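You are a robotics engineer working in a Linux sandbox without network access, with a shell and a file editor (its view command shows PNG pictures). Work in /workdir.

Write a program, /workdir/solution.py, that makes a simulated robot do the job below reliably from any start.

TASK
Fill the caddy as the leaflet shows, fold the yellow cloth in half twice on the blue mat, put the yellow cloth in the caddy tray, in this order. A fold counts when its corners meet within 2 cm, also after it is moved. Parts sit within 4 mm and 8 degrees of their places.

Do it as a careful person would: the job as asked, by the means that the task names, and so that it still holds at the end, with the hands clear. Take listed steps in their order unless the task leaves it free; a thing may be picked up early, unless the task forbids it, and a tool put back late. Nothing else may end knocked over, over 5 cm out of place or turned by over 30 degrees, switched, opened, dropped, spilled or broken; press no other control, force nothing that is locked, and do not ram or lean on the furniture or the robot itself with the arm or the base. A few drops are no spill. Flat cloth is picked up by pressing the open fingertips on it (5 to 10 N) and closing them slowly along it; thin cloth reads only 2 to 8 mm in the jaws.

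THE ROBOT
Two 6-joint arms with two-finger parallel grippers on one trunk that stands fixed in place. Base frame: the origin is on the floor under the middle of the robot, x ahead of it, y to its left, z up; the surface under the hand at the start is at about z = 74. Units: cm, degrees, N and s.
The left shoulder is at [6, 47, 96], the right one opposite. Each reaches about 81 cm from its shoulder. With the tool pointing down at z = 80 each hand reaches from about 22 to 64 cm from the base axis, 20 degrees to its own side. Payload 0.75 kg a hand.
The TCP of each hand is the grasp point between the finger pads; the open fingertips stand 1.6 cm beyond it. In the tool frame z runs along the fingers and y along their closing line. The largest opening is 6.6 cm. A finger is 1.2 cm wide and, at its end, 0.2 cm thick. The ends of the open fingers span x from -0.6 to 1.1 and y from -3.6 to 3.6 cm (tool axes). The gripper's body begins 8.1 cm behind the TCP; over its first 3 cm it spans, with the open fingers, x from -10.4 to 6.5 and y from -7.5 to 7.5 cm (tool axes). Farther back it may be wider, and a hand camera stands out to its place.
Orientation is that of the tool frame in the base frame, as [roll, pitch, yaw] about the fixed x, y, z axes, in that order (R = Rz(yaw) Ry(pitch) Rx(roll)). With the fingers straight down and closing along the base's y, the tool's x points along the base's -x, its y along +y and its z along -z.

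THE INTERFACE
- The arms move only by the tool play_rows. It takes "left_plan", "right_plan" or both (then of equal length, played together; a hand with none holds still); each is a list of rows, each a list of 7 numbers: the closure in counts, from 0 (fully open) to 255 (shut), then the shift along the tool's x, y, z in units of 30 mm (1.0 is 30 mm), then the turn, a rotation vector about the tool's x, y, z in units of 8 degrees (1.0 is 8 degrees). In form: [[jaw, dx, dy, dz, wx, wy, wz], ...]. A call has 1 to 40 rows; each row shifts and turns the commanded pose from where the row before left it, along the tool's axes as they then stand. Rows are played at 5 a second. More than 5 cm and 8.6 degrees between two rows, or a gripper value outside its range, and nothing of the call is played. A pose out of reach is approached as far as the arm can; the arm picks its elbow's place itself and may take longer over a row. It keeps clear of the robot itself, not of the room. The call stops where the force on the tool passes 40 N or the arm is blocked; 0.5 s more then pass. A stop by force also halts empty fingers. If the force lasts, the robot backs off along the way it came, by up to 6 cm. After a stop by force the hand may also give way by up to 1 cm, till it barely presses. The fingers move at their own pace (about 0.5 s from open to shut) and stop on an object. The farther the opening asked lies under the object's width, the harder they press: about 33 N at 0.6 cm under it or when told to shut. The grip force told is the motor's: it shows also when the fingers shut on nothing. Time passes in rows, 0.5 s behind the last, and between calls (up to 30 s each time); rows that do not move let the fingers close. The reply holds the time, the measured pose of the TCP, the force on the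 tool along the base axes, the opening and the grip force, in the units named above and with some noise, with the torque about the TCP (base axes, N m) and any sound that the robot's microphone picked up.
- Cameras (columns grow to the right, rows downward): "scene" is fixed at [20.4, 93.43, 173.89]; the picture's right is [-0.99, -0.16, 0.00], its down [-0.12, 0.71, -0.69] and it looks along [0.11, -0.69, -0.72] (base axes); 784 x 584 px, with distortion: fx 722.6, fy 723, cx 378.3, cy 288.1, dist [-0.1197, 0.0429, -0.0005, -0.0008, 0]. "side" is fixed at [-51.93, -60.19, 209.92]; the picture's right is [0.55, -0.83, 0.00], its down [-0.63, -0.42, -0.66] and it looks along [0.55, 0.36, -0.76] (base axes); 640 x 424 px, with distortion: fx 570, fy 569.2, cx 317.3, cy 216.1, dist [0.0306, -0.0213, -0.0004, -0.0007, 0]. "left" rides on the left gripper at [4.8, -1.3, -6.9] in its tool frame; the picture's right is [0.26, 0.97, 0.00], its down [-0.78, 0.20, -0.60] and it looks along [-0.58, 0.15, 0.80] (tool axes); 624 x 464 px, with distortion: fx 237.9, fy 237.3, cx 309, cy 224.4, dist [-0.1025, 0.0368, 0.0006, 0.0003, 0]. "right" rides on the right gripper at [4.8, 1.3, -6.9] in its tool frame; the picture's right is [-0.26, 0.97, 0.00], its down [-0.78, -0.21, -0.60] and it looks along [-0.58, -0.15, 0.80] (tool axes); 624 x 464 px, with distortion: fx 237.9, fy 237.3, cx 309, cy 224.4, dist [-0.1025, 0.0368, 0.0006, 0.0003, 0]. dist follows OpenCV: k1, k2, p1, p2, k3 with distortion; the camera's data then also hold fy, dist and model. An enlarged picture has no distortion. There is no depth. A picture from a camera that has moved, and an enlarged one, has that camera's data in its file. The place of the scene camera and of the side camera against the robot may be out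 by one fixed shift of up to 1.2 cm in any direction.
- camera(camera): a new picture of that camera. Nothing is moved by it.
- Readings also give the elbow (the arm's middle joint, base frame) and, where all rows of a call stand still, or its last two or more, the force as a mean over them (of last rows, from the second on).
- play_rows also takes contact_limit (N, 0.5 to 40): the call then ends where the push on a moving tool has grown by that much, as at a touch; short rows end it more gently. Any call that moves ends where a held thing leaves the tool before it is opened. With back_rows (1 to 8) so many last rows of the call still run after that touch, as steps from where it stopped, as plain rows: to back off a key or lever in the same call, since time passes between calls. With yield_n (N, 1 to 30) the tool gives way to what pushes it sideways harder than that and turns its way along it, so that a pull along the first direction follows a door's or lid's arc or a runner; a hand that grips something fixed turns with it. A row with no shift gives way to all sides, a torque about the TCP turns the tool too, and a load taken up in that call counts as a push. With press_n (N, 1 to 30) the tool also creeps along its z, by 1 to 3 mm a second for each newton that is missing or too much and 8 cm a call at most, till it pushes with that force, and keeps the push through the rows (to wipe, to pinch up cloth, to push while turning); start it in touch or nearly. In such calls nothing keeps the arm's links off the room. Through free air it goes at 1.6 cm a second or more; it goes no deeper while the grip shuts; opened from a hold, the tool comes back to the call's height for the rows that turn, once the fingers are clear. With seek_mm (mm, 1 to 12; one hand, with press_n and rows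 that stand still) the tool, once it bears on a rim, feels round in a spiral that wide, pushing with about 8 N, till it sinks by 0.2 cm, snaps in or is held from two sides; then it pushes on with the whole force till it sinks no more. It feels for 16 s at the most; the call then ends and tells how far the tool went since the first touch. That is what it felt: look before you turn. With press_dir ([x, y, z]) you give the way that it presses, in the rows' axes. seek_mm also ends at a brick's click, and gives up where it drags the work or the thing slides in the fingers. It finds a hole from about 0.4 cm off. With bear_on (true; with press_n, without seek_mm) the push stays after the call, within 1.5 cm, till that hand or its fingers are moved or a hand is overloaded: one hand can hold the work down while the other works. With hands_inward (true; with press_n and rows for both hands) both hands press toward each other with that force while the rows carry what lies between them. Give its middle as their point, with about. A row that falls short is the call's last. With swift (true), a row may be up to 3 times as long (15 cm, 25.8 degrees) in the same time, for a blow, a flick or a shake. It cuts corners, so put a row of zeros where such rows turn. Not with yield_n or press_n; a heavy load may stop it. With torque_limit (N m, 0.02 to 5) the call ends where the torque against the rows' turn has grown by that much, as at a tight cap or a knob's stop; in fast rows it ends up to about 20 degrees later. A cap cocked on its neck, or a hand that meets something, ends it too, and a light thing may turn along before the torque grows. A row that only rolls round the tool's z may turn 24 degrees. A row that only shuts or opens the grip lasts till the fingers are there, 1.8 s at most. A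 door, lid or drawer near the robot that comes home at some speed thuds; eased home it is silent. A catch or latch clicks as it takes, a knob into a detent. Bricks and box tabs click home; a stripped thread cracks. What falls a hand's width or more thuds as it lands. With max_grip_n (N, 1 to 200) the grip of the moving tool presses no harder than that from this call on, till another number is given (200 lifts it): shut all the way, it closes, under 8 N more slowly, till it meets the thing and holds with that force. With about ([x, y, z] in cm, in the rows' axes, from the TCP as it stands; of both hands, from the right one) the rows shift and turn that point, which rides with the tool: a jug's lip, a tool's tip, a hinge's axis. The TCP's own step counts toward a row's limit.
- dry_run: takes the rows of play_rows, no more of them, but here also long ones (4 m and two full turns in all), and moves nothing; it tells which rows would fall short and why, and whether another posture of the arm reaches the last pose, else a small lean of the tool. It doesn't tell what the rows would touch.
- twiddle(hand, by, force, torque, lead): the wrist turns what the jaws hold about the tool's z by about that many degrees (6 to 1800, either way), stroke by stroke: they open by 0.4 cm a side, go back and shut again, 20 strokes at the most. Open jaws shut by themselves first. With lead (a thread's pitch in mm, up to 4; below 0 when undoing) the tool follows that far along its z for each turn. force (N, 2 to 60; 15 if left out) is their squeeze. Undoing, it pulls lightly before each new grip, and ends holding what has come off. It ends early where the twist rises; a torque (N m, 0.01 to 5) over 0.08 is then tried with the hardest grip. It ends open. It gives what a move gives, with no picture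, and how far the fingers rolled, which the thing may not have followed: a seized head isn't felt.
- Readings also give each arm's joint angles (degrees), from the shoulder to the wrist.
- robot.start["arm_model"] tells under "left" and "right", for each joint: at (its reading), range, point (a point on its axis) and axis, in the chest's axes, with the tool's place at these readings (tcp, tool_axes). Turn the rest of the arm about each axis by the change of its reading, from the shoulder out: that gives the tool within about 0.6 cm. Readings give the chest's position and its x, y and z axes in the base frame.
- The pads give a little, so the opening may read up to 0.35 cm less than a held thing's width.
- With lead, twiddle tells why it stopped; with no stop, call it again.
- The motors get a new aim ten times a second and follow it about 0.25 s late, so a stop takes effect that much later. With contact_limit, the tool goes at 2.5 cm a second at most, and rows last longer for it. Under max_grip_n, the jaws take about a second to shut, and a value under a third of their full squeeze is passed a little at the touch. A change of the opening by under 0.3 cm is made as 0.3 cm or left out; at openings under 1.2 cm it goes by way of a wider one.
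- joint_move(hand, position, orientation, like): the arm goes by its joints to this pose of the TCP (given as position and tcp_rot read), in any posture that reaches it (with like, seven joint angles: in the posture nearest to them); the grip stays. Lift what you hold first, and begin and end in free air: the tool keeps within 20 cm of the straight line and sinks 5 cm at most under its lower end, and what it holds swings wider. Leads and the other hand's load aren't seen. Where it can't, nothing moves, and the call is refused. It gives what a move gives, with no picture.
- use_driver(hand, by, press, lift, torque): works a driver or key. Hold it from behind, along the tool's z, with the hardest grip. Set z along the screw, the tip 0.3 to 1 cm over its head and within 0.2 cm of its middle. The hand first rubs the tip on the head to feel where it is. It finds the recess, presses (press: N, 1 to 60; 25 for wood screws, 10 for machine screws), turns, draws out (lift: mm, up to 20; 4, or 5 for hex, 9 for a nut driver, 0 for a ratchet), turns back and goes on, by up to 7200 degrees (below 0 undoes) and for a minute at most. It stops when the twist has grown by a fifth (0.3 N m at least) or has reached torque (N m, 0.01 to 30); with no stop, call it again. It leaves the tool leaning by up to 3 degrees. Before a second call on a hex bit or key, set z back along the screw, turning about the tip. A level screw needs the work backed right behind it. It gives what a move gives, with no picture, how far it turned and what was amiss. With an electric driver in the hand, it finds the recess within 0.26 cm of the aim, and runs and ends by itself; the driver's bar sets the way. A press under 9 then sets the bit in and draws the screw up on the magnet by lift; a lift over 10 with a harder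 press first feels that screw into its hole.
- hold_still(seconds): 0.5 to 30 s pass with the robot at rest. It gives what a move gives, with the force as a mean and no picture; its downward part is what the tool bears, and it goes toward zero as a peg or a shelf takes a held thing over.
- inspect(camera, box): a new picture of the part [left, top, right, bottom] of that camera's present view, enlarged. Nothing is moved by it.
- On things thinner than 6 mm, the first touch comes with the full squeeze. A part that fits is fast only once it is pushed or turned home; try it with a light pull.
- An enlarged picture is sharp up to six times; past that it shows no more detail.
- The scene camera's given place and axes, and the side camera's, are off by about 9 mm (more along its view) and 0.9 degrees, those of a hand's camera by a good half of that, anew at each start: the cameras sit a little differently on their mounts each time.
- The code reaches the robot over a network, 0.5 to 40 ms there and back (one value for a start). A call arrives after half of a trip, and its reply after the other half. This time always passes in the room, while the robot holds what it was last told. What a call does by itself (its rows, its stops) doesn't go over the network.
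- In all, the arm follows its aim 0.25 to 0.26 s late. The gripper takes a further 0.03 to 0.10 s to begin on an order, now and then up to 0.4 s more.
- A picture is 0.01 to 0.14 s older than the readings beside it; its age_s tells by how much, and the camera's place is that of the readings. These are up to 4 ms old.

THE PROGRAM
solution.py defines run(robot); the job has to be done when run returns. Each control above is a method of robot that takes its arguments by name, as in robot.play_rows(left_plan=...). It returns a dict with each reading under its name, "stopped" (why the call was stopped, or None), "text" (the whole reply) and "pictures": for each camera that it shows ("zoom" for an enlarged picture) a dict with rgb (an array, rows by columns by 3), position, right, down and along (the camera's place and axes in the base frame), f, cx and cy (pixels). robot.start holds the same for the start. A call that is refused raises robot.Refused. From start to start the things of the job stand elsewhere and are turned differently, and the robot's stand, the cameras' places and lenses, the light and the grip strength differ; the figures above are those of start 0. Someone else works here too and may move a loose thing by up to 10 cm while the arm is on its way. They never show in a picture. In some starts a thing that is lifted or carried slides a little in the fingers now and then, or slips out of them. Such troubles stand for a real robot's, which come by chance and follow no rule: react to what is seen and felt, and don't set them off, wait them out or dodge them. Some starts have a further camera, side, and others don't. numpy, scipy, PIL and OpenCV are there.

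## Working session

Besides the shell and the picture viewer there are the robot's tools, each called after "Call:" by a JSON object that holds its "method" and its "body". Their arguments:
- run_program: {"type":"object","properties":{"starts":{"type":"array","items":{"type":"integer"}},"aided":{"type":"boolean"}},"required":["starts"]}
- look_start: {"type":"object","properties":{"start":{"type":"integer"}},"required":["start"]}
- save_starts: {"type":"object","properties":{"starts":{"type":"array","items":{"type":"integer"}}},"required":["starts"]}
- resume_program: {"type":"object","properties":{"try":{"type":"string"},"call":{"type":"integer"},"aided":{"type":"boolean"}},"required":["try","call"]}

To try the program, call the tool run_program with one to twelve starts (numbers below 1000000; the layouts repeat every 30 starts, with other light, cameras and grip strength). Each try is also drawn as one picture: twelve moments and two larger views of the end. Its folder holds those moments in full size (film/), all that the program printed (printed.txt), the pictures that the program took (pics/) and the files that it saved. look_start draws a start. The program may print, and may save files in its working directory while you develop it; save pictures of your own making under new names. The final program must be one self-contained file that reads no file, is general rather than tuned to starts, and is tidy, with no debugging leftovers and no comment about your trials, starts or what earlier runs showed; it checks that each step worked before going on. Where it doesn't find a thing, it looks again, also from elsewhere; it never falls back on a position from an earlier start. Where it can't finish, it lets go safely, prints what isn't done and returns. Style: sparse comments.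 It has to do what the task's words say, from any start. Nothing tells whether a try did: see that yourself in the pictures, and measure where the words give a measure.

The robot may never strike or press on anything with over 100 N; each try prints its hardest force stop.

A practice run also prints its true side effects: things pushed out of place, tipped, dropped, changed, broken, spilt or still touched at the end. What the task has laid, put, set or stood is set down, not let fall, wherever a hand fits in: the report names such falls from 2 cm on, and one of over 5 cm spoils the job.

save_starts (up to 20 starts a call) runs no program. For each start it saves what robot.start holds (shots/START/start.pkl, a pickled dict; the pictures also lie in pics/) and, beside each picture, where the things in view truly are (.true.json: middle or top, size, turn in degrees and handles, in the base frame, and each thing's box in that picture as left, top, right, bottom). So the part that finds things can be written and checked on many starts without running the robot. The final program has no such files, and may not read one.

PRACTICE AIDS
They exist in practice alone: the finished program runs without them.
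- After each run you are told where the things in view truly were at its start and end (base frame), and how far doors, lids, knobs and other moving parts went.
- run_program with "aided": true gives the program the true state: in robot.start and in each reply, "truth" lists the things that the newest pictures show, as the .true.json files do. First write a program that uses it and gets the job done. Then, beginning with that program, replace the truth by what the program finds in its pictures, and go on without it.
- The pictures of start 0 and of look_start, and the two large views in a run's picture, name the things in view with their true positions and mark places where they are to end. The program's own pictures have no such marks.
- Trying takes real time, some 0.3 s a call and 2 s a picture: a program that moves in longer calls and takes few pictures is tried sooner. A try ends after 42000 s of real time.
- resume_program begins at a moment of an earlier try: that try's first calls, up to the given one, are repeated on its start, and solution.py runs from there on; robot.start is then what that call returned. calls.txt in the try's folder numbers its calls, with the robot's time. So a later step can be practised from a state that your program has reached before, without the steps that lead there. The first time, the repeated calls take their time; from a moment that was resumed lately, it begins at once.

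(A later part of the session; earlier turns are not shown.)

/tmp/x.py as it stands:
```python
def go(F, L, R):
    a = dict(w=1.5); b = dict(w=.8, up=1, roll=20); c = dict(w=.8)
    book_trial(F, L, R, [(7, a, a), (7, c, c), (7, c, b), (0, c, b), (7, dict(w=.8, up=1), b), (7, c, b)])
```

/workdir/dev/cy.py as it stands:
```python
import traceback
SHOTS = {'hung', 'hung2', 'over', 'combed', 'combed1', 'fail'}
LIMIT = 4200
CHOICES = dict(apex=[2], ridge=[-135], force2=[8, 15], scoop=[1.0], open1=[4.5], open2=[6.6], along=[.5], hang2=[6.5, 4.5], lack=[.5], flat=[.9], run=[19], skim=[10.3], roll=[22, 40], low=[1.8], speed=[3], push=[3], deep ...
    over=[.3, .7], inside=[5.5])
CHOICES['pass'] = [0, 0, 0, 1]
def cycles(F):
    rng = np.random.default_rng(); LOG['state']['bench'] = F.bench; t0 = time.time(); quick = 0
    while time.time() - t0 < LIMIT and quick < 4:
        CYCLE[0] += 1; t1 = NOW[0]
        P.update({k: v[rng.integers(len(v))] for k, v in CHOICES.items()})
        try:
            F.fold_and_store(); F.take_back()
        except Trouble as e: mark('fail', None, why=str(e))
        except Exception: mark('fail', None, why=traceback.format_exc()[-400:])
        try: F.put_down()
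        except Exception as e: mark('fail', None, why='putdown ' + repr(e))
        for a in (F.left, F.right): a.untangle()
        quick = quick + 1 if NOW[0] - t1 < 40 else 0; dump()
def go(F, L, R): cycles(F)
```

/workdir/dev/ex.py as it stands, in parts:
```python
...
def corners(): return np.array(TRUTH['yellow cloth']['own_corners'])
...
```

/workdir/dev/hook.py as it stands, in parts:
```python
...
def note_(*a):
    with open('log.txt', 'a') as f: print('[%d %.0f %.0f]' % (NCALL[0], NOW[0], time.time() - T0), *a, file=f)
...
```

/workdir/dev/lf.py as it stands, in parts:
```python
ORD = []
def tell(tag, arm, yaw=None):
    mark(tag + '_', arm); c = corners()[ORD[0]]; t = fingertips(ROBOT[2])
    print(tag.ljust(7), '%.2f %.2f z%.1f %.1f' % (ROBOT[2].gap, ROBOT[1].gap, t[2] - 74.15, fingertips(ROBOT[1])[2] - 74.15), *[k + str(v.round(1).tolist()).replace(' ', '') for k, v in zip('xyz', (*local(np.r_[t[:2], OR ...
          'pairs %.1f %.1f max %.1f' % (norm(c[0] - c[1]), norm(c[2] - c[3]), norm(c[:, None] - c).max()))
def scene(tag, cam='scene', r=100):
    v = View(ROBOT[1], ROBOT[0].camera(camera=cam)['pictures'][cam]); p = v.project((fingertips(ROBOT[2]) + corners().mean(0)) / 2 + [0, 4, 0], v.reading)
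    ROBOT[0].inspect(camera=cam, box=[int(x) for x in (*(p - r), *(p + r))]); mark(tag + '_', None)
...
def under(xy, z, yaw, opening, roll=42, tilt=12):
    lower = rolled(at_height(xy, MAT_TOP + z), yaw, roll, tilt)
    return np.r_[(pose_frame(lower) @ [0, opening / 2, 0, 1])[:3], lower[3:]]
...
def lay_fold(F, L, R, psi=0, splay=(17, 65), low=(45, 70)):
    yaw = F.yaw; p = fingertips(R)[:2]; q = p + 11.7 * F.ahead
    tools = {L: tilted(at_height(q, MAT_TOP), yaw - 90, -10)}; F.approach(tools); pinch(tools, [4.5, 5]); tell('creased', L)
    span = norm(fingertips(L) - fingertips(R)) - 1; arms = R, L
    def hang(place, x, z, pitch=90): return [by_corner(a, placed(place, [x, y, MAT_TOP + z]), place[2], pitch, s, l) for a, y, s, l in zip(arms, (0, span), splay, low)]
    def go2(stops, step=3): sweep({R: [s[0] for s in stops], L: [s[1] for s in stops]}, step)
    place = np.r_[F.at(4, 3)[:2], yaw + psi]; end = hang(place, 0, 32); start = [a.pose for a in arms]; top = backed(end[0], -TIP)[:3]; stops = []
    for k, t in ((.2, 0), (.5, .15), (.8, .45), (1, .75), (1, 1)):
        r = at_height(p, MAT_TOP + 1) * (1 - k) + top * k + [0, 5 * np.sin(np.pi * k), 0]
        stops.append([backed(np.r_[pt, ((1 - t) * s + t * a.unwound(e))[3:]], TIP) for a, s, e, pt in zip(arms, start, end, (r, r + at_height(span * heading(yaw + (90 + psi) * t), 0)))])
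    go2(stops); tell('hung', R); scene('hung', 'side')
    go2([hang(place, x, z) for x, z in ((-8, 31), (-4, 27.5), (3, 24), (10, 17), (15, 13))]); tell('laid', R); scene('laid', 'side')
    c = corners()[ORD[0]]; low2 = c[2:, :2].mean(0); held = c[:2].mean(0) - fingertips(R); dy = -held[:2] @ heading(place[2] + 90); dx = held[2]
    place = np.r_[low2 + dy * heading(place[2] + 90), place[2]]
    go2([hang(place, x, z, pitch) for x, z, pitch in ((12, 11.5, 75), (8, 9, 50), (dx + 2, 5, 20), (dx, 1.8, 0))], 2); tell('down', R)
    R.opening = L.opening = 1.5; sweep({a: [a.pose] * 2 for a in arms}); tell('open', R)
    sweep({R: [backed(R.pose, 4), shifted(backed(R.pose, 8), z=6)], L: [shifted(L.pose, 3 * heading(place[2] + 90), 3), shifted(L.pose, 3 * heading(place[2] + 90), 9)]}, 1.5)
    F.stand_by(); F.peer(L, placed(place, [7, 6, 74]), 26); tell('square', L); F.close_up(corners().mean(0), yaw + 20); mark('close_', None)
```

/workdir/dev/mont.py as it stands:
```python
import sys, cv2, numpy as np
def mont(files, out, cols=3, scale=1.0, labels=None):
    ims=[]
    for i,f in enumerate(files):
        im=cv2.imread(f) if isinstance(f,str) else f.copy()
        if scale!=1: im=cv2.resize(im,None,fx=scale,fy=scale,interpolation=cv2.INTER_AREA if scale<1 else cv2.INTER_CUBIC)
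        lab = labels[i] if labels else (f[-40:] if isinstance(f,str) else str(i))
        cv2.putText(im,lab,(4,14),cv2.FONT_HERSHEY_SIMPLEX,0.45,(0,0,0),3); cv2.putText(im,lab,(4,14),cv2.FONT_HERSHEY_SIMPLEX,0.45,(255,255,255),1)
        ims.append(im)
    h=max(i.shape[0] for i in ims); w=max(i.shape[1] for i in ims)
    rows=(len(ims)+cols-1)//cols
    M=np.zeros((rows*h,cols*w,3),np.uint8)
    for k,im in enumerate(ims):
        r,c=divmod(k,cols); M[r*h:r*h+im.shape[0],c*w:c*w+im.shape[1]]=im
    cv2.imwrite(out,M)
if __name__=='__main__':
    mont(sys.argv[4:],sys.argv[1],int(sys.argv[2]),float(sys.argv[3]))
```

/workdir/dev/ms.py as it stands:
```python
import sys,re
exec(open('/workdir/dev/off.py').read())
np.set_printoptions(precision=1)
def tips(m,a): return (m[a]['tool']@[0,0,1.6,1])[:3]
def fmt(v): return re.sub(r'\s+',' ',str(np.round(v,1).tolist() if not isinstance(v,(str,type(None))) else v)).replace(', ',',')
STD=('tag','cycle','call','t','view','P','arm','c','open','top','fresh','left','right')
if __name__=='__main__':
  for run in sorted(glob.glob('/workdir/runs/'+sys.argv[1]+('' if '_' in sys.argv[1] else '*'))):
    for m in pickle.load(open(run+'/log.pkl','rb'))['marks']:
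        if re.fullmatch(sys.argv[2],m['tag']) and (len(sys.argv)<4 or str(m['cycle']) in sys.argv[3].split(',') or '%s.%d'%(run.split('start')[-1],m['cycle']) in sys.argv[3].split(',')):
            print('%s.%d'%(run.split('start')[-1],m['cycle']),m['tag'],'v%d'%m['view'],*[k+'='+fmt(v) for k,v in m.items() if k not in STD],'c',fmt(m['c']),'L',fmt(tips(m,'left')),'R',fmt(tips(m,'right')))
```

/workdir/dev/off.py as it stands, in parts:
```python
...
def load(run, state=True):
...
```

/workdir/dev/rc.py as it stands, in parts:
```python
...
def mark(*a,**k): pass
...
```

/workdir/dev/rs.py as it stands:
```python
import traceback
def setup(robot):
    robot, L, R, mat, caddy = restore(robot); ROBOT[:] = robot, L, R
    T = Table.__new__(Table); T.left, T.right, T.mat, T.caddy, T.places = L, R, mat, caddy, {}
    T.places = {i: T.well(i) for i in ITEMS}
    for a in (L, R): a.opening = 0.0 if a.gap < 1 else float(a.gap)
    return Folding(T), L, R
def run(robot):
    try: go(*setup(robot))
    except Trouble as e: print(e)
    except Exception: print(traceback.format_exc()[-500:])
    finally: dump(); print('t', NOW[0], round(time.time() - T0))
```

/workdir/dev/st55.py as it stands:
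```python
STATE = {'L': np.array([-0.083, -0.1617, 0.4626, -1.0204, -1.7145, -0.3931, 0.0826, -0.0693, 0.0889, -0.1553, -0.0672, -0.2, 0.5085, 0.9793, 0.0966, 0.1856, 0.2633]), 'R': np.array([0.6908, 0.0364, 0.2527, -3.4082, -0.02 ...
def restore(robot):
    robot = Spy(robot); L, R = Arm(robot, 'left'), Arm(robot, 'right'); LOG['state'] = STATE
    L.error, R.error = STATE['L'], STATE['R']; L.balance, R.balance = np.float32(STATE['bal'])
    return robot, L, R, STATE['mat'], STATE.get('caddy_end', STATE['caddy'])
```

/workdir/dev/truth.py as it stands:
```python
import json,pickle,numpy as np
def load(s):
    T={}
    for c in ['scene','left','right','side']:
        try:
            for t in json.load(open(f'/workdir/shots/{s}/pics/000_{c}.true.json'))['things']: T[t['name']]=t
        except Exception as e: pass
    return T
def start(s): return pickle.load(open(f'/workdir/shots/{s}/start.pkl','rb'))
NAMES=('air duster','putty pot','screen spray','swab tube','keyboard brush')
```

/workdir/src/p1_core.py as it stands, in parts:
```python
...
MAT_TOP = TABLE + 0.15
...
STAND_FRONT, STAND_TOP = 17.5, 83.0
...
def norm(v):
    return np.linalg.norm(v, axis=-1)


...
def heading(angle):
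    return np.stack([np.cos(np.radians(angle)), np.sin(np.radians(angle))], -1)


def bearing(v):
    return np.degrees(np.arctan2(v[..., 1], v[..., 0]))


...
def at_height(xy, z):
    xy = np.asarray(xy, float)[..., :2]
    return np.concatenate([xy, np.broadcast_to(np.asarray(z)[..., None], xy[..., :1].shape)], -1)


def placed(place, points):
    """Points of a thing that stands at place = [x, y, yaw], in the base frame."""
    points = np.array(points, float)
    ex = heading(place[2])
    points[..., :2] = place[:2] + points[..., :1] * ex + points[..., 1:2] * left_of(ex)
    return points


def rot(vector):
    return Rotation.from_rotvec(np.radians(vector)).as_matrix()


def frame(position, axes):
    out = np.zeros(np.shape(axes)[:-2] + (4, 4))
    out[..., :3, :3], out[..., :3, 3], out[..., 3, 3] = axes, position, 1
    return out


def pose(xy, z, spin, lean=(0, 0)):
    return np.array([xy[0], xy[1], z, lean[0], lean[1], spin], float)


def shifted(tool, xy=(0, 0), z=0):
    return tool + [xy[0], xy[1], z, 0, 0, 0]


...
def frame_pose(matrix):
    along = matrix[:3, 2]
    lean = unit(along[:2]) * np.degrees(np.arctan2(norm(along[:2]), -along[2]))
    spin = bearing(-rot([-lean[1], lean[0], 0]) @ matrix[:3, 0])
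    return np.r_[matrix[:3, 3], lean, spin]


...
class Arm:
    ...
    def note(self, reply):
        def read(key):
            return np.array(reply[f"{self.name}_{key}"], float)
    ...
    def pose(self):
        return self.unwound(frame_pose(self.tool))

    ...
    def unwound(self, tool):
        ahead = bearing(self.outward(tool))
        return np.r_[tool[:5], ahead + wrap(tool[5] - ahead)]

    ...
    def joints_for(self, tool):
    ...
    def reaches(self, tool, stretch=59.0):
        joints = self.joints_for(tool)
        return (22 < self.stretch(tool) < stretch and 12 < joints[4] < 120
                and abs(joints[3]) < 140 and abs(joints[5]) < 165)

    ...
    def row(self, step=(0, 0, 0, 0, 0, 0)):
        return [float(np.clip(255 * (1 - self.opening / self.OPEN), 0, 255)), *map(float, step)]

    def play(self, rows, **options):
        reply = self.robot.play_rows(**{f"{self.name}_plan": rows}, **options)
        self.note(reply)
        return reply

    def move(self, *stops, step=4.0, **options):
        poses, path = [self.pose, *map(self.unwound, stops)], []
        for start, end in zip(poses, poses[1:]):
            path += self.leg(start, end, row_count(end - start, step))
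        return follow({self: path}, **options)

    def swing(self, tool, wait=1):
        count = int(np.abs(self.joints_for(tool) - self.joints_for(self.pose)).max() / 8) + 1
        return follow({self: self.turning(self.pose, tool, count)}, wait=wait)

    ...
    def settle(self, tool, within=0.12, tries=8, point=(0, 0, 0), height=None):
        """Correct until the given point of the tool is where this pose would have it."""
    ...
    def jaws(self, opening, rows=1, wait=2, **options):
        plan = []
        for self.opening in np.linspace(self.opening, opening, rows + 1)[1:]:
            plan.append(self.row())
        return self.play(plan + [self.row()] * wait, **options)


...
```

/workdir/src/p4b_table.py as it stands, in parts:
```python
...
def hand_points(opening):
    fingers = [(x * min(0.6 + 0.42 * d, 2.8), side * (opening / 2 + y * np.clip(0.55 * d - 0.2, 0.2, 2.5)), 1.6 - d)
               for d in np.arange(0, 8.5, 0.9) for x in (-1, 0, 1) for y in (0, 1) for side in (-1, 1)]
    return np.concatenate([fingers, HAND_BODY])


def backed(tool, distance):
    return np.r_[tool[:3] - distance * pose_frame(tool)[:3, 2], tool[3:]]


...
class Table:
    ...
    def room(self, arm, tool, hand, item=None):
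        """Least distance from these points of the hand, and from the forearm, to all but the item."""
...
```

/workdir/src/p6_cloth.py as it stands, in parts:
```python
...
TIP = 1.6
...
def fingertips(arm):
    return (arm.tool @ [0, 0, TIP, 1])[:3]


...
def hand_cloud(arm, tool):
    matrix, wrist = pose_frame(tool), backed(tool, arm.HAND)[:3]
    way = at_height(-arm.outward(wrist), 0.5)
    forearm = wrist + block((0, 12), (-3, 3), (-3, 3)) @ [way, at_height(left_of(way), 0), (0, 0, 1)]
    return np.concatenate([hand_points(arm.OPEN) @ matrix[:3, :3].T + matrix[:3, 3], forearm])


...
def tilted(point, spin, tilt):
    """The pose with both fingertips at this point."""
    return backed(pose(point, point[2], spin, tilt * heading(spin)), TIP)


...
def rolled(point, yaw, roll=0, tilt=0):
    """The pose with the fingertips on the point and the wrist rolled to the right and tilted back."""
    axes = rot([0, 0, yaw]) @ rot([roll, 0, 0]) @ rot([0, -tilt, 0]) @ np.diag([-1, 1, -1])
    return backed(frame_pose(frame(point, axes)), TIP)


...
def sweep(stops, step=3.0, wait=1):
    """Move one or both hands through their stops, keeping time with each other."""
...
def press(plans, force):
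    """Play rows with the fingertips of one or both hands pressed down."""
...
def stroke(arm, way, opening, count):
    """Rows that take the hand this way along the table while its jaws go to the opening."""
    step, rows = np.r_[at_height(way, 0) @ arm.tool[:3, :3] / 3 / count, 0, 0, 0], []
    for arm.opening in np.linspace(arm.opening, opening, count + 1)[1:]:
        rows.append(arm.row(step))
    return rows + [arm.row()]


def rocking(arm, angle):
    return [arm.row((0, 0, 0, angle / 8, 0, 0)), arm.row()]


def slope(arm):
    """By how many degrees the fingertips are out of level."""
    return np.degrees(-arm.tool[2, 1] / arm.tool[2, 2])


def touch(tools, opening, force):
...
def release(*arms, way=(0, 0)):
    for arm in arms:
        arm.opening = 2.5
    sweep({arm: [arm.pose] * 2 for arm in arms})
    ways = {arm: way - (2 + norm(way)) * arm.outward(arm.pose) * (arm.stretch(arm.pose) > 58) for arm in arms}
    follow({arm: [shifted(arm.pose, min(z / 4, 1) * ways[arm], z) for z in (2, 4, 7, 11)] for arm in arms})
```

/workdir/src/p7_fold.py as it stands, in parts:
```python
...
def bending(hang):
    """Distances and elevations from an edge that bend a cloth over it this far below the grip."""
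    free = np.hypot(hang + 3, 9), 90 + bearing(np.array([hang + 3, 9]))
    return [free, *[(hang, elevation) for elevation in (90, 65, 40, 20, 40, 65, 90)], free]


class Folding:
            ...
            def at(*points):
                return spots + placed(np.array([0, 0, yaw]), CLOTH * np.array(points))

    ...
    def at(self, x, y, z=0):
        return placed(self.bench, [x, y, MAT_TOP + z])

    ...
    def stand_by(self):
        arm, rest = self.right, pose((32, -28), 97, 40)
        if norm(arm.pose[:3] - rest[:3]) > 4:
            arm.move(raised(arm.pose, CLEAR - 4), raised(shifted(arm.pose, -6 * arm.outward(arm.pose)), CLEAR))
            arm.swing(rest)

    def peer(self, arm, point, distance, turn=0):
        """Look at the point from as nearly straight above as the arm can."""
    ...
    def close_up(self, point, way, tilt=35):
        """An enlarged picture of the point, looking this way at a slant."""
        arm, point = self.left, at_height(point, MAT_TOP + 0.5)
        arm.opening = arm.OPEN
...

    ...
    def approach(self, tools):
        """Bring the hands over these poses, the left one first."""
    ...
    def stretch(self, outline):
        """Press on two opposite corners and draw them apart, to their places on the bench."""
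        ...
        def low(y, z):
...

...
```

Call:
{"method": "resume_program", "body": {"try": "068_start55", "call": 326, "aided": true}}

```text
start 55: the program ran to its end; ended at 599 s after 65 calls; force stops 0; side effects: none; picture: runs/080_start55/film.png
truly, at the start (base frame, cm): air duster middle [30.6, -3.7, 79.9], turned -101.0 degrees; putty pot middle [28.4, -20.5, 76.8], turned 137.0 degrees; screen spray middle [32.1, -10.4, 79.3], turned 51.0 degrees; swab tube middle [29.6, 2.0, 78.0], turned 95.0 degrees; keyboard brush middle [26.2, -9.1, 77.8], turned -59.0 degrees; yellow cloth middle [55.0, 25.1, 76.1], its own corners [[43.8, 27.1, 75.4], [48.0, 23.1, 74.3], [58.9, 15.5, 74.3], [61.8, 37.7, 74.4]], 30% lying open; blue mat top [50.3, 23.5, 74.2], turned -98.0 degrees; caddy tray top [47.4, -11.4, 74.4], turned -98.0 degrees; caddy middle [50.3, -11.8, 75.5], turned -98.0 degrees
truly, at the end (base frame, cm): air duster middle [61.0, -6.7, 80.3], turned -157.0 degrees; putty pot middle [60.1, -11.9, 77.2], turned 99.0 degrees; screen spray middle [59.3, -16.6, 79.7], turned 106.0 degrees; swab tube middle [58.4, -20.9, 78.4], turned 101.0 degrees; keyboard brush middle [57.7, -24.6, 78.2], turned -49.0 degrees; yellow cloth middle [30.6, 13.4, 75.9], its own corners [[30.6, 8.5, 74.3], [28.0, 7.4, 74.6], [27.9, 7.1, 74.1], [35.2, 10.4, 74.3]], 19% lying open; blue mat top [50.3, 23.5, 74.2], turned -98.0 degrees; caddy tray top [46.3, -12.6, 74.4], turned -101.0 degrees; caddy middle [49.3, -13.2, 75.5], turned -101.0 degrees
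truly, parts that move: white spares box right side turns from 90 (shut) to 0 (open) degrees: 0 at the start, 0 to 0 on the way, 0 at the end; white spares box right front ear turns from 90 (shut) to 0 (open) degrees: -0 at the start, -0 to -0 on the way, -0 at the end; white spares box right back ear turns from 90 (shut) to 0 (open) degrees: 0 at the start, 0 to 0 on the way, 0 at the end; white spares box right lid wing turns from 90 (shut) to 0 (open) degrees: 0 at the start, 0 to 0 on the way, 0 at the end
span 21.2
hung    0.19 0.19 z14.6 16.0 x[-0.1,0.2,-0.9,-1.3] y[-3.4,-2.9,26.1,25.8] z[0.0,0.8,2.4,2.2] pairs 1.0 0.5 max 29.5
combed  0.19 0.19 z16.5 17.1 x[-0.5,-0.4,-1.5,-1.8] y[-4.1,-3.4,25.6,25.3] z[2.1,2.8,3.5,3.1] pairs 0.9 0.6 max 29.7
closed  0.19 0.19 z16.3 16.7 x[0.6,0.7,2.9,2.7] y[-5.1,-5.2,-3.2,-2.5] z[2.2,3.3,3.4,2.5] pairs 1.1 1.1 max 3.4
over    0.19 0.19 z18.0 18.4 x[0.1,0.2,2.5,2.8] y[-5.4,-5.5,-3.2,-2.3] z[4.0,5.2,5.3,4.5] pairs 1.2 1.2 max 4.1
down    0.19 0.19 z1.9 0.8 x[-11.8,-10.4,-10.2,-8.2] y[-4.3,-4.8,-4.8,-2.6] z[0.2,1.4,0.0,0.0] pairs 1.9 3.1 max 4.0
over    0.19 0.19 z18.9 16.9 x[0.2,-0.5,1.7,3.0] y[-5.2,-3.7,-4.2,-2.3] z[4.8,5.5,3.5,3.9] pairs 1.8 2.4 max 4.1
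down    0.19 0.19 z1.4 0.8 x[-12.9,-11.1,-10.7,-8.8] y[-3.0,-3.8,-4.1,-1.9] z[0.0,1.4,0.1,0.0] pairs 2.5 2.9 max 4.2
over    0.19 0.19 z18.7 16.9 x[1.7,2.9,3.3,4.0] y[-5.6,-4.6,-2.0,-0.2] z[4.9,5.9,3.5,4.2] pairs 1.8 2.1 max 5.9
down    0.19 0.19 z18.0 15.7 x[1.6,1.2,3.5,4.5] y[-5.5,-4.4,-1.8,-0.2] z[4.3,5.0,2.4,2.9] pairs 1.4 2.0 max 6.2
over    0.19 0.19 z16.9 14.9 x[2.1,1.8,3.9,4.7] y[-5.4,-4.3,-1.4,0.5] z[3.2,3.8,1.6,2.0] pairs 1.3 2.1 max 6.5
down    0.19 0.19 z16.0 13.9 x[0.8,0.6,2.7,4.0] y[-5.7,-4.5,-2.2,-0.9] z[2.3,2.9,0.6,0.8] pairs 1.3 1.9 max 6.0
over    0.19 0.19 z14.5 15.8 x[-0.8,0.7,2.9,4.4] y[-5.5,-4.7,-4.2,-2.4] z[0.6,1.5,2.5,2.8] pairs 1.9 2.4 max 6.4
down    0.19 0.19 z15.0 14.5 x[-0.5,-0.4,2.1,4.1] y[-5.5,-4.1,-3.9,-2.1] z[1.1,1.7,1.4,1.8] pairs 1.6 2.7 max 5.8
over    0.19 0.19 z14.8 15.9 x[-0.1,-0.2,2.4,3.8] y[-5.2,-4.7,-4.6,-2.3] z[0.8,1.8,2.6,2.7] pairs 1.1 2.7 max 5.2
down    0.19 0.19 z15.3 14.5 x[-0.4,-0.4,2.0,3.6] y[-5.4,-4.1,-3.7,-2.0] z[1.3,2.0,1.3,1.5] pairs 1.4 2.3 max 5.2
square  1.79 6.59 z19.9 15.2 x[-11.8,-11.7,-9.3,-5.1] y[27.1,27.4,28.9,31.5] z[-0.2,0.3,0.0,0.0] pairs 0.6 5.0 max 8.0
t 599.4 234
```

```bash
cd /workdir && python3 dev/tg.py 080 '.*_' 6; grep -E 'REACH|STOP' runs/080*/log.txt | cut -c1-110 | head
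```

```text
17
[16 529 47] REACH left [ -76.     29.23   82.75    9.1   103.68 -166.43] 49.019996364951254
[16 529 47] REACH left [ -79.77   28.58   85.32    6.89  102.2  -170.17] 48.20926835867124
[16 529 47] REACH right [  75.3    -1.85  141.38  115.21   10.96 -119.45] 25.41563977048628
[16 529 47] REACH left [ -82.9    29.57   87.8     5.03   98.98 -173.31] 47.40444072334037
[16 529 47] REACH right [  78.34    2.19  143.08  144.9    12.96 -147.29] 24.596210993391008
[16 529 47] REACH left [ -84.5    31.45   89.41    4.09   95.59 -174.92] 46.86940593888269
[16 529 47] REACH right [  75.3    -1.85  141.38  115.21   10.96 -119.45] 25.41563977048628
[16 529 47] REACH left [ -82.9    29.57   87.8     5.03   98.98 -173.31] 47.40444072334037
[16 529 47] REACH left [ -79.77   28.58   85.32    6.89  102.2  -170.17] 48.20926835867124
[16 529 47] REACH left [ -76.     29.23   82.75    9.1   103.68 -166.43] 49.019996364951254
```

View /workdir/view/a.png

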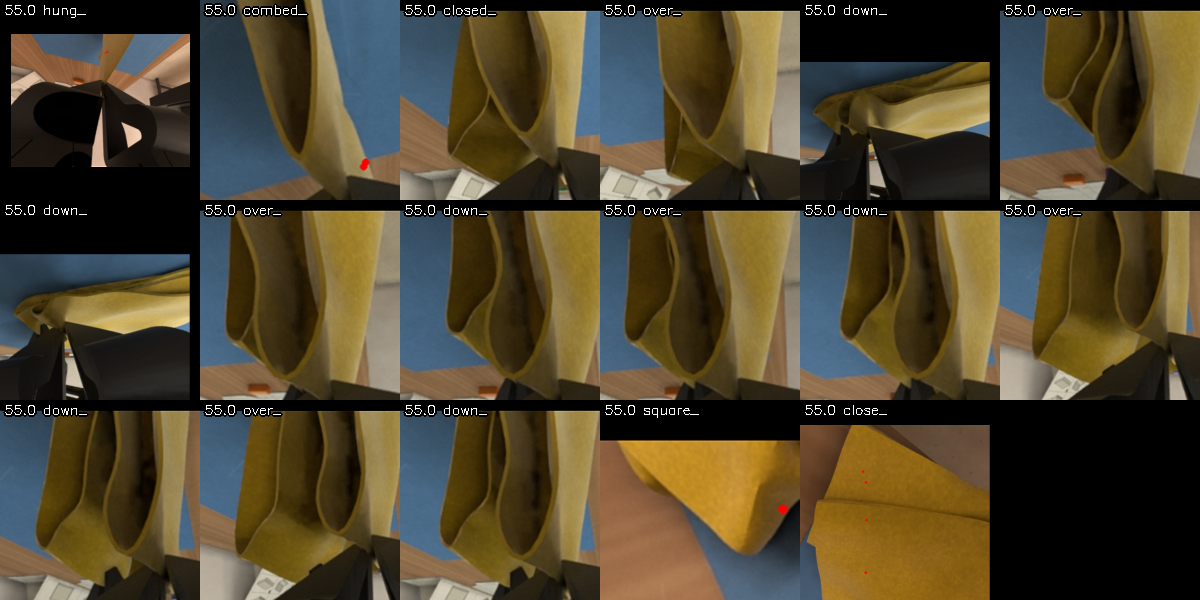

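```bash
cd /workdir && cat >> dev/lf.py <<'E'
def hump_trial(F, L, R, depth=5.5, to=3.4, deep=2.2, side=1.6, gap=4.4, ltilt=35):
    release(R, way=3 * F.ahead); F.stand_by(); F.peer(L, F.at(8, 10), 28); tell('lying', L)
    c = corners()[ORD[0]]; tip = c[:2, :2].mean(0); yaw = bearing(c[2:].mean(0) - c[:2].mean(0)) - 90; place = np.r_[tip, yaw]
    tools = {L: tilted(at_height(tip + depth * heading(yaw + 45), MAT_TOP + .2), yaw - 135, ltilt)}
    F.approach(tools); touch(tools, 6.6, 6); press({L: rocking(L, slope(L)) + stroke(L, (0, 0), to, 5)}, 6); tell('humped', L)
    R.opening = gap; low = lambda y, z: under(placed(place, [side + .36 * (y - deep), y]), z, yaw, gap, 42, 14)
    R.swing(low(-5, 12)); sweep({R: [low(-3, 1.5)]}); R.settle(low(-2, .5), .3, 3, height=.15); tell('before', R)
    sweep({R: [low(deep, .4)]}, 1); tell('under', R); mark('under_', L)
    press({L: stroke(L, (0, 0), 6.6, 5)}, 4); tell('flat', R); mark('flat_', L)
    rows = []
    for R.opening in np.linspace(gap, 0, 6)[1:]: rows.append(R.row((0, -(gap / 2 - .7) / 15, 0, 0, 0, 0)))
    R.play(rows + [R.row()] * 2); L.move(shifted(backed(L.pose, 5), z=3)); tell('shut', R); mark('shut_', L)
E
sed -i 's/q = p + 11.7 \* F.ahead/q = p + 12.4 * F.ahead/; s/pinch(tools, \[4.5, 5\])/pinch(tools, [3.6, 4.5])/' dev/lf.py
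echo 'def go(F, L, R): drape(F, L, R); hump_trial(F, L, R); lay_fold(F, L, R)' > /tmp/x.py; dev/mk.sh dev/st55.py dev/rs.py dev/cy.py dev/ex.py dev/lf.py /tmp/x.py
```

```text
(no output)
```

Call:
{"method": "resume_program", "body": {"try": "068_start55", "call": 326, "aided": true}}

```text
start 55: the program ran to its end; ended at 633 s after 80 calls; force stops 0; side effects: none; picture: runs/081_start55/film.png
truly, at the start (base frame, cm): air duster middle [30.6, -3.7, 79.9], turned -101.0 degrees; putty pot middle [28.4, -20.5, 76.8], turned 137.0 degrees; screen spray middle [32.1, -10.4, 79.3], turned 51.0 degrees; swab tube middle [29.6, 2.0, 78.0], turned 95.0 degrees; keyboard brush middle [26.2, -9.1, 77.8], turned -59.0 degrees; yellow cloth middle [55.0, 25.1, 76.1], its own corners [[43.8, 27.1, 75.4], [48.0, 23.1, 74.3], [58.9, 15.5, 74.3], [61.8, 37.7, 74.4]], 30% lying open; blue mat top [50.3, 23.5, 74.2], turned -98.0 degrees; caddy tray top [47.4, -11.4, 74.4], turned -98.0 degrees; caddy middle [50.3, -11.8, 75.5], turned -98.0 degrees
truly, at the end (base frame, cm): air duster middle [61.0, -6.7, 80.3], turned -157.0 degrees; putty pot middle [60.1, -11.9, 77.2], turned 99.0 degrees; screen spray middle [59.3, -16.6, 79.7], turned 106.0 degrees; swab tube middle [58.4, -20.9, 78.4], turned 101.0 degrees; keyboard brush middle [57.7, -24.6, 78.2], turned -49.0 degrees; yellow cloth middle [40.4, 18.9, 74.9], its own corners [[34.4, 14.1, 74.3], [36.0, 11.5, 76.2], [34.6, 11.1, 75.3], [34.6, 12.9, 74.3]], 24% lying open; blue mat top [50.3, 23.5, 74.2], turned -98.0 degrees; caddy tray top [46.3, -12.6, 74.4], turned -101.0 degrees; caddy middle [49.3, -13.2, 75.5], turned -101.0 degrees
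truly, parts that move: white spares box right side turns from 90 (shut) to 0 (open) degrees: 0 at the start, 0 to 0 on the way, 0 at the end; white spares box right front ear turns from 90 (shut) to 0 (open) degrees: -0 at the start, -0 to -0 on the way, -0 at the end; white spares box right back ear turns from 90 (shut) to 0 (open) degrees: 0 at the start, 0 to 0 on the way, 0 at the end; white spares box right lid wing turns from 90 (shut) to 0 (open) degrees: 0 at the start, 0 to 0 on the way, 0 at the end
strip   0.19 2.50 z3.3 14.3 x[-12.7,-12.2,-11.0,-11.7] y[-2.8,-2.5,27.2,26.9] z[0.5,0.3,0.2,0.5] pairs 0.6 0.8 max 30.1
lying   2.50 6.56 z21.9 18.9 x[-3.8,-3.3,-2.1,-2.7] y[35.1,35.4,65.0,64.7] z[0.5,0.3,0.2,0.5] pairs 0.6 0.8 max 30.0
humped  2.50 3.46 z21.9 0.8 x[-3.4,-2.4,-3.0,-3.6] y[35.2,35.8,63.3,62.9] z[2.5,2.3,0.2,0.5] pairs 1.2 0.8 max 28.2
before  4.42 3.46 z1.9 0.8 x[-0.2,0.9,0.3,-0.3] y[0.5,1.0,28.5,28.1] z[2.5,2.3,0.2,0.5] pairs 1.3 0.8 max 28.1
under   4.42 3.46 z2.1 0.8 x[-3.3,-2.5,-1.7,-2.3] y[-1.2,-1.5,24.1,23.7] z[0.2,0.0,0.2,0.5] pairs 0.8 0.8 max 25.6
flat    4.42 6.53 z2.1 0.8 x[-2.8,-2.2,-1.4,-2.0] y[-0.9,-1.4,24.5,24.1] z[0.1,0.0,0.2,0.5] pairs 0.8 0.8 max 26.0
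shut    0.22 6.56 z1.1 7.1 x[-2.2,-1.4,-1.1,-1.6] y[-0.2,0.3,25.4,25.1] z[0.2,0.0,0.2,0.5] pairs 0.9 0.7 max 25.7
creased 0.22 0.19 z1.1 0.9 x[-2.0,-1.3,-0.5,-1.0] y[-0.4,0.2,25.5,25.2] z[0.2,0.0,0.2,0.5] pairs 1.0 0.7 max 26.0
hung    0.22 0.19 z30.5 32.6 x[1.4,1.6,0.0,-0.5] y[-0.4,0.8,8.2,6.4] z[29.1,28.3,4.7,5.4] pairs 1.5 2.0 max 25.9
laid    0.22 0.19 z12.2 13.0 x[1.1,1.4,-13.9,-14.2] y[-0.5,0.5,9.1,7.6] z[10.3,9.8,0.2,0.3] pairs 1.1 1.5 max 20.4
down    0.22 0.22 z3.7 5.9 x[1.9,2.3,-0.5,-0.1] y[-0.2,0.5,1.4,0.2] z[2.3,2.7,0.1,0.3] pairs 0.9 1.3 max 3.9
open    1.50 1.50 z3.7 5.9 x[0.3,1.6,-0.4,0.0] y[-1.5,-0.9,1.4,0.3] z[1.0,1.9,0.0,0.0] pairs 1.7 1.2 max 3.6
square  1.50 6.56 z21.5 16.9 x[-3.4,-2.1,-4.1,-3.7] y[39.4,40.0,42.4,41.2] z[1.0,1.9,0.0,0.0] pairs 1.7 1.2 max 3.6
t 632.9 302
```

```bash
cd /workdir && python3 dev/tg.py 081 '.*_' 6; grep -E 'REACH|STOP' runs/081*/log.txt | cut -c1-110 | head
```

```text
19
```

View /workdir/view/a.png

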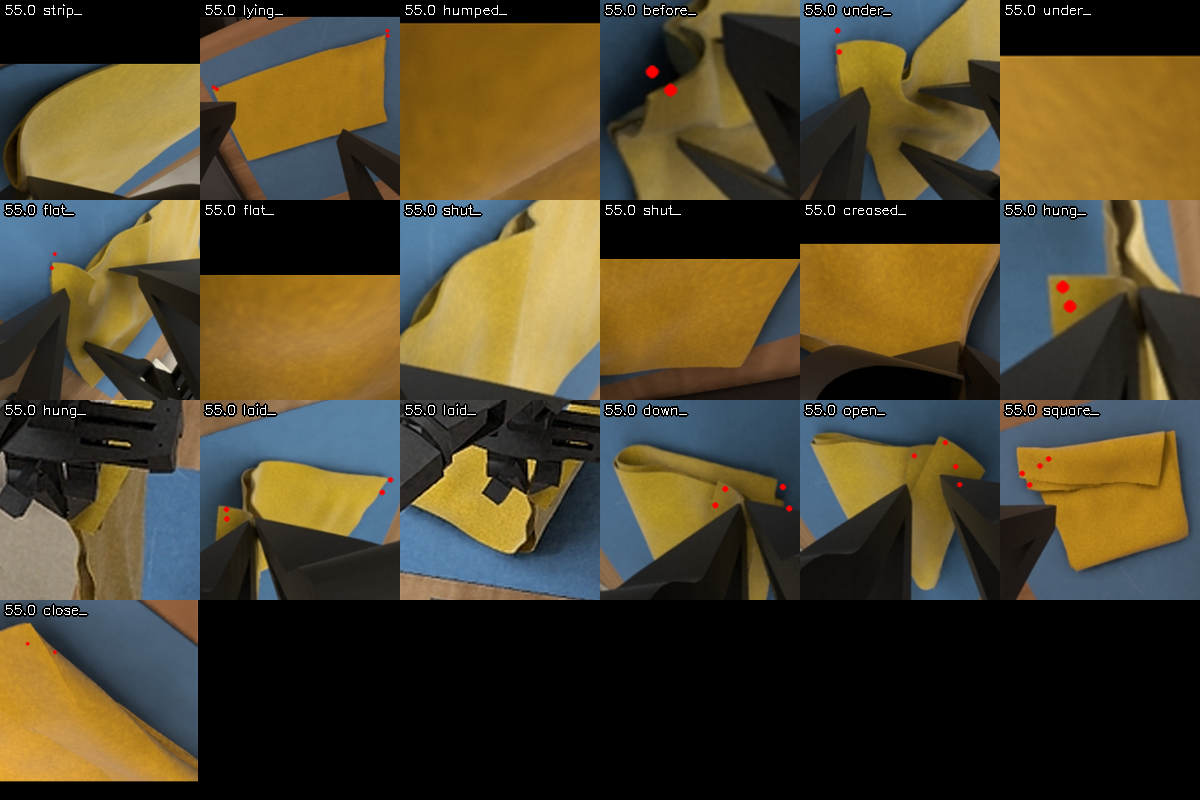

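```bash
cd /workdir && python3 dev/ms.py 081 '(lying|humped|before|under|flat|shut|down)_' | cut -c1-200; cat > /tmp/a.py <<'E'
exec(open('/workdir/dev/off.py').read())
D=load('081*')
for m in D['marks']:
    if m['tag'] in('down_','laid_'):
        for a in D['arms'].values(): a.note(D['views'][m['view']]['reply']); print(m['tag'],a.joints)
E
python3 /tmp/a.py; python3 dev/tg.py 081 '(humped|before|under|flat)_' 3 full
```

```text
55.0 lying_ v5 c [[40.0,36.2,74.5],[34.1,7.1,74.6],[33.6,6.9,74.8],[39.3,36.0,74.8]] L [40.5,16.0,93.1] R [31.9,-28.4,96.1]
55.0 humped_ v6 c [[38.8,34.6,74.5],[35.1,7.4,76.6],[34.0,6.9,76.8],[38.1,34.3,74.8]] L [38.8,9.6,75.0] R [31.9,-28.4,96.1]
55.0 before_ v7 c [[38.8,34.6,74.5],[35.1,7.4,76.6],[33.9,7.0,76.8],[38.1,34.3,74.8]] L [38.8,9.6,75.0] R [34.0,6.5,76.1]
55.0 under_ v8 c [[38.6,34.3,74.5],[33.8,9.2,74.3],[33.1,9.6,74.5],[37.9,34.0,74.8]] L [38.8,9.6,75.0] R [36.5,10.2,76.2]
55.0 under_ v9 c [[38.6,34.3,74.5],[33.8,9.2,74.3],[33.1,9.6,74.5],[37.9,34.0,74.8]] L [38.8,9.6,75.0] R [36.5,10.2,76.2]
55.0 flat_ v10 c [[39.0,34.7,74.5],[34.1,9.2,74.3],[33.6,9.8,74.4],[38.3,34.4,74.8]] L [38.8,9.5,74.9] R [36.5,10.2,76.2]
55.0 flat_ v11 c [[39.0,34.7,74.5],[34.1,9.2,74.3],[33.6,9.8,74.4],[38.3,34.4,74.8]] L [38.8,9.5,74.9] R [36.5,10.2,76.2]
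55.0 shut_ v12 c [[39.1,34.9,74.5],[34.8,10.1,74.3],[34.0,9.7,74.5],[38.5,34.6,74.8]] L [40.8,11.6,81.3] R [36.2,9.6,75.2]
55.0 shut_ v13 c [[39.1,34.9,74.5],[34.8,10.1,74.3],[34.0,9.7,74.5],[38.5,34.6,74.8]] L [40.8,11.6,81.3] R [36.2,9.6,75.2]
55.0 down_ v23 c [[34.3,14.3,74.4],[36.9,13.0,77.0],[36.4,12.3,76.6],[34.5,13.0,74.6]] L [38.0,25.9,80.0] R [34.6,12.8,77.9]
laid_ [-11.9  44.5  80.5 -68.9  76.6 122. ]
laid_ [ 47.9  63.1  21.5  13.6  80.3 -31.3]
laid_ [-11.9  44.5  80.5 -68.9  76.6 122. ]
laid_ [ 47.9  63.1  21.5  13.6  80.3 -31.3]
down_ [-14.2  23.7 118.2 -48.5  51.  175.5]
down_ [ 73.3  68.6  32.  -30.5  65.3  -8.7]
6
```

View /workdir/view/a.png

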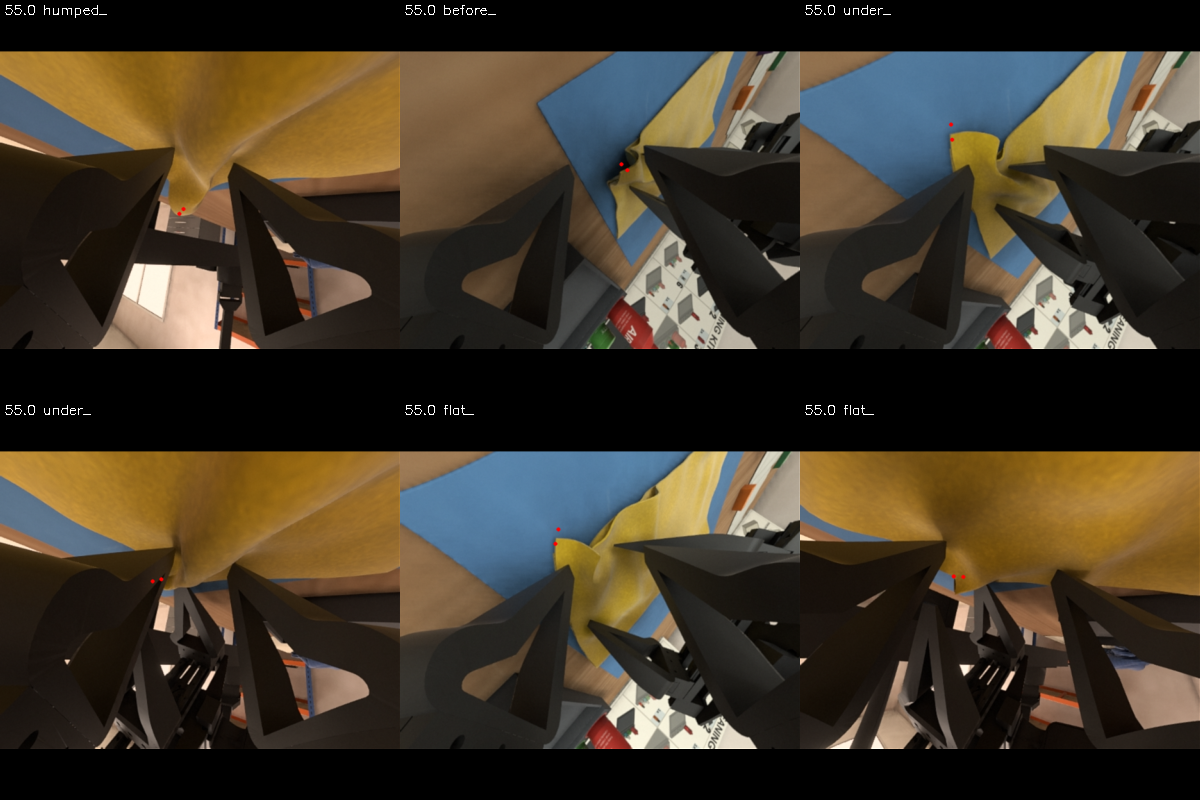

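```bash
cd /workdir && cat > dev/c1x.py <<'E'
def flat_pose(point, way, low, opening=0):
    axes = rot([0, 0, way]) @ rot([0, low, 0])
    return backed(frame_pose(frame(point + axes[:, 2] * opening / 2, axes[:, [1, 2, 0]])), TIP)
def gap_between(a, ta, b, tb): return KDTree(hand_cloud(a, ta)).query(hand_cloud(b, tb))[0].min()
def check(stops):
    for a, ts in stops.items():
        for t in ts:
            if not a.reaches(t, 60): note_('REACH', a.name, a.joints_for(t).round(), round(a.stretch(t)))
    return stops
def beak_trial(F, L, R, depth=6, to=3.0, deep=1.9, gap=4.0, low=40):
    c = corners()[ORD[0]]; tip = c[:2, :2].mean(0); yaw = bearing(c[2:].mean(0) - c[:2].mean(0)) - 90; way = yaw + 45
    sweep({R: [rolled(at_height(fingertips(R), MAT_TOP + 2.5), yaw + 90, 25, 45)]})
    tools = {L: tilted(at_height(tip + depth * heading(way), MAT_TOP + .2), way - 180, 30)}; print('room %.1f' % gap_between(R, R.pose, L, tools[L]))
    F.approach(tools); touch(tools, 6.6, 6); press({L: rocking(L, slope(L)) + stroke(L, (0, 0), to, 5)}, 6); tell('humped', L)
    L.move(shifted(L.pose, z=.6), wait=1); L.opening = gap; sweep({L: [shifted(L.pose, z=5)]}); tell('left', L); mark('left_', R)
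    c = corners()[ORD[0]]; tip = c[:2].mean(0); z = max(tip[2] - .5 - deep * np.tan(np.radians(low)), MAT_TOP + .25)
    at = lambda s, up=0: flat_pose(at_height(tip[:2] + s * heading(way), z + up), way, low, gap); print('room %.1f %.1f' % (gap_between(R, R.pose, L, at(deep)), F.table.room(L, at(-1), hand_points(4))))
    sweep(check({L: [at(-1.5, 6), at(-1.5, 1)]})); L.settle(at(-1), .25, 3, height=.15); tell('before', L)
    sweep({L: [at(deep)]}, .8); tell('under', L); mark('under_', R)
    L.jaws(0, rows=5); sweep({L: [shifted(L.pose, -1.5 * heading(yaw), 1)]}); tell('shut', L); mark('shut_', R)
def lay_fold2(F, L, R, psi=0, span=10.8):
    yaw = F.yaw; arms = R, L
    def hang(place, x, z, k=0):
        y = place[2]; pts = [placed(place, [x + (1.2 * k if a is R else 0), 0 if a is R else span, MAT_TOP + z - (1.2 * (1 - k) if a is R else 0)]) for a in arms]
        r = (1 - k) * pose((0, 0), 0, y - 75, 40 * heading(y + 90)) + k * pose((0, 0), 0, y - 10, 30 * heading(y + 20))
        l = (1 - k) * pose((0, 0), 0, y - 90, 45 * heading(y - 90)) + k * pose((0, 0), 0, y - 125, 25 * heading(y - 85))
        return [backed(np.r_[p, t[3:]], TIP) for p, t in zip(pts, (r, l))]
    def go2(stops, step=3): sweep(check({R: [s[0] for s in stops], L: [s[1] for s in stops]}), step)
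    place = np.r_[F.at(4, 3)[:2], yaw + psi]; end = hang(place, 0, 33); start = [a.pose for a in arms]; top = backed(end[0], -TIP)[:3]; stops = []; p = fingertips(R)
    print('span %.1f' % norm(fingertips(L) - p))
    for k, t in ((.2, 0), (.5, .2), (.8, .45), (1, .75)):
        r = p * (1 - k) + top * k + [0, 5 * np.sin(np.pi * k), 0]
        stops.append([backed(np.r_[pt, ((1 - t) * s + t * a.unwound(e))[3:]], TIP) for a, s, e, pt in zip(arms, start, end, (r, r + at_height(span * heading(yaw + 180 - (90 - psi) * t), 1.2 * k)))])
    go2(stops + [end]); tell('hung', L); scene('hung')
    edge = np.array([STAND_FRONT, -12, 0]); go2([hang(edge, *((0, STAND_TOP - MAT_TOP) + d * heading(180 - e))) for d, e in bending(21)], 4.5)
    go2([hang(place, -8, 32)]); tell('combed', L); scene('combed')
    go2([hang(place, x, z) for x, z in ((-4, 28.5), (3, 25), (10, 18), (15, 14))]); tell('laid', L); scene('laid')
    c = corners()[ORD[0]]; low2 = c[2:, :2].mean(0); held = c[:2].mean(0) - fingertips(L); dy = held[:2] @ heading(place[2] + 90); dx = held[2]
    place = np.r_[low2 - (span + dy) * heading(place[2] + 90), place[2]]
    go2([hang(place, x, z, k) for x, z, k in ((12, 12.5, .15), (7.5, 9.5, .5), (dx + 2, 5, .8), (dx, 1.5, 1))], 2); tell('down', L); scene('down')
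    R.opening = L.opening = 1.5; sweep({a: [a.pose] * 2 for a in arms}); tell('open', L)
    sweep({a: [shifted(a.pose, 3 * heading(place[2] + 135 * a.side), 1.5), shifted(a.pose, 4 * heading(place[2] + 135 * a.side), 9)] for a in arms}, 1.5)
    F.stand_by(); F.peer(L, placed(place, [7, 6, 74]), 26); tell('square', L); F.close_up(corners().mean(0), yaw - 60); mark('close_', None)
E
echo 'def go(F, L, R): drape(F, L, R); beak_trial(F, L, R); lay_fold2(F, L, R)' > /tmp/x.py; dev/mk.sh dev/st55.py dev/rs.py dev/cy.py dev/ex.py dev/lf.py dev/c1x.py /tmp/x.py
```

```text
(no output)
```

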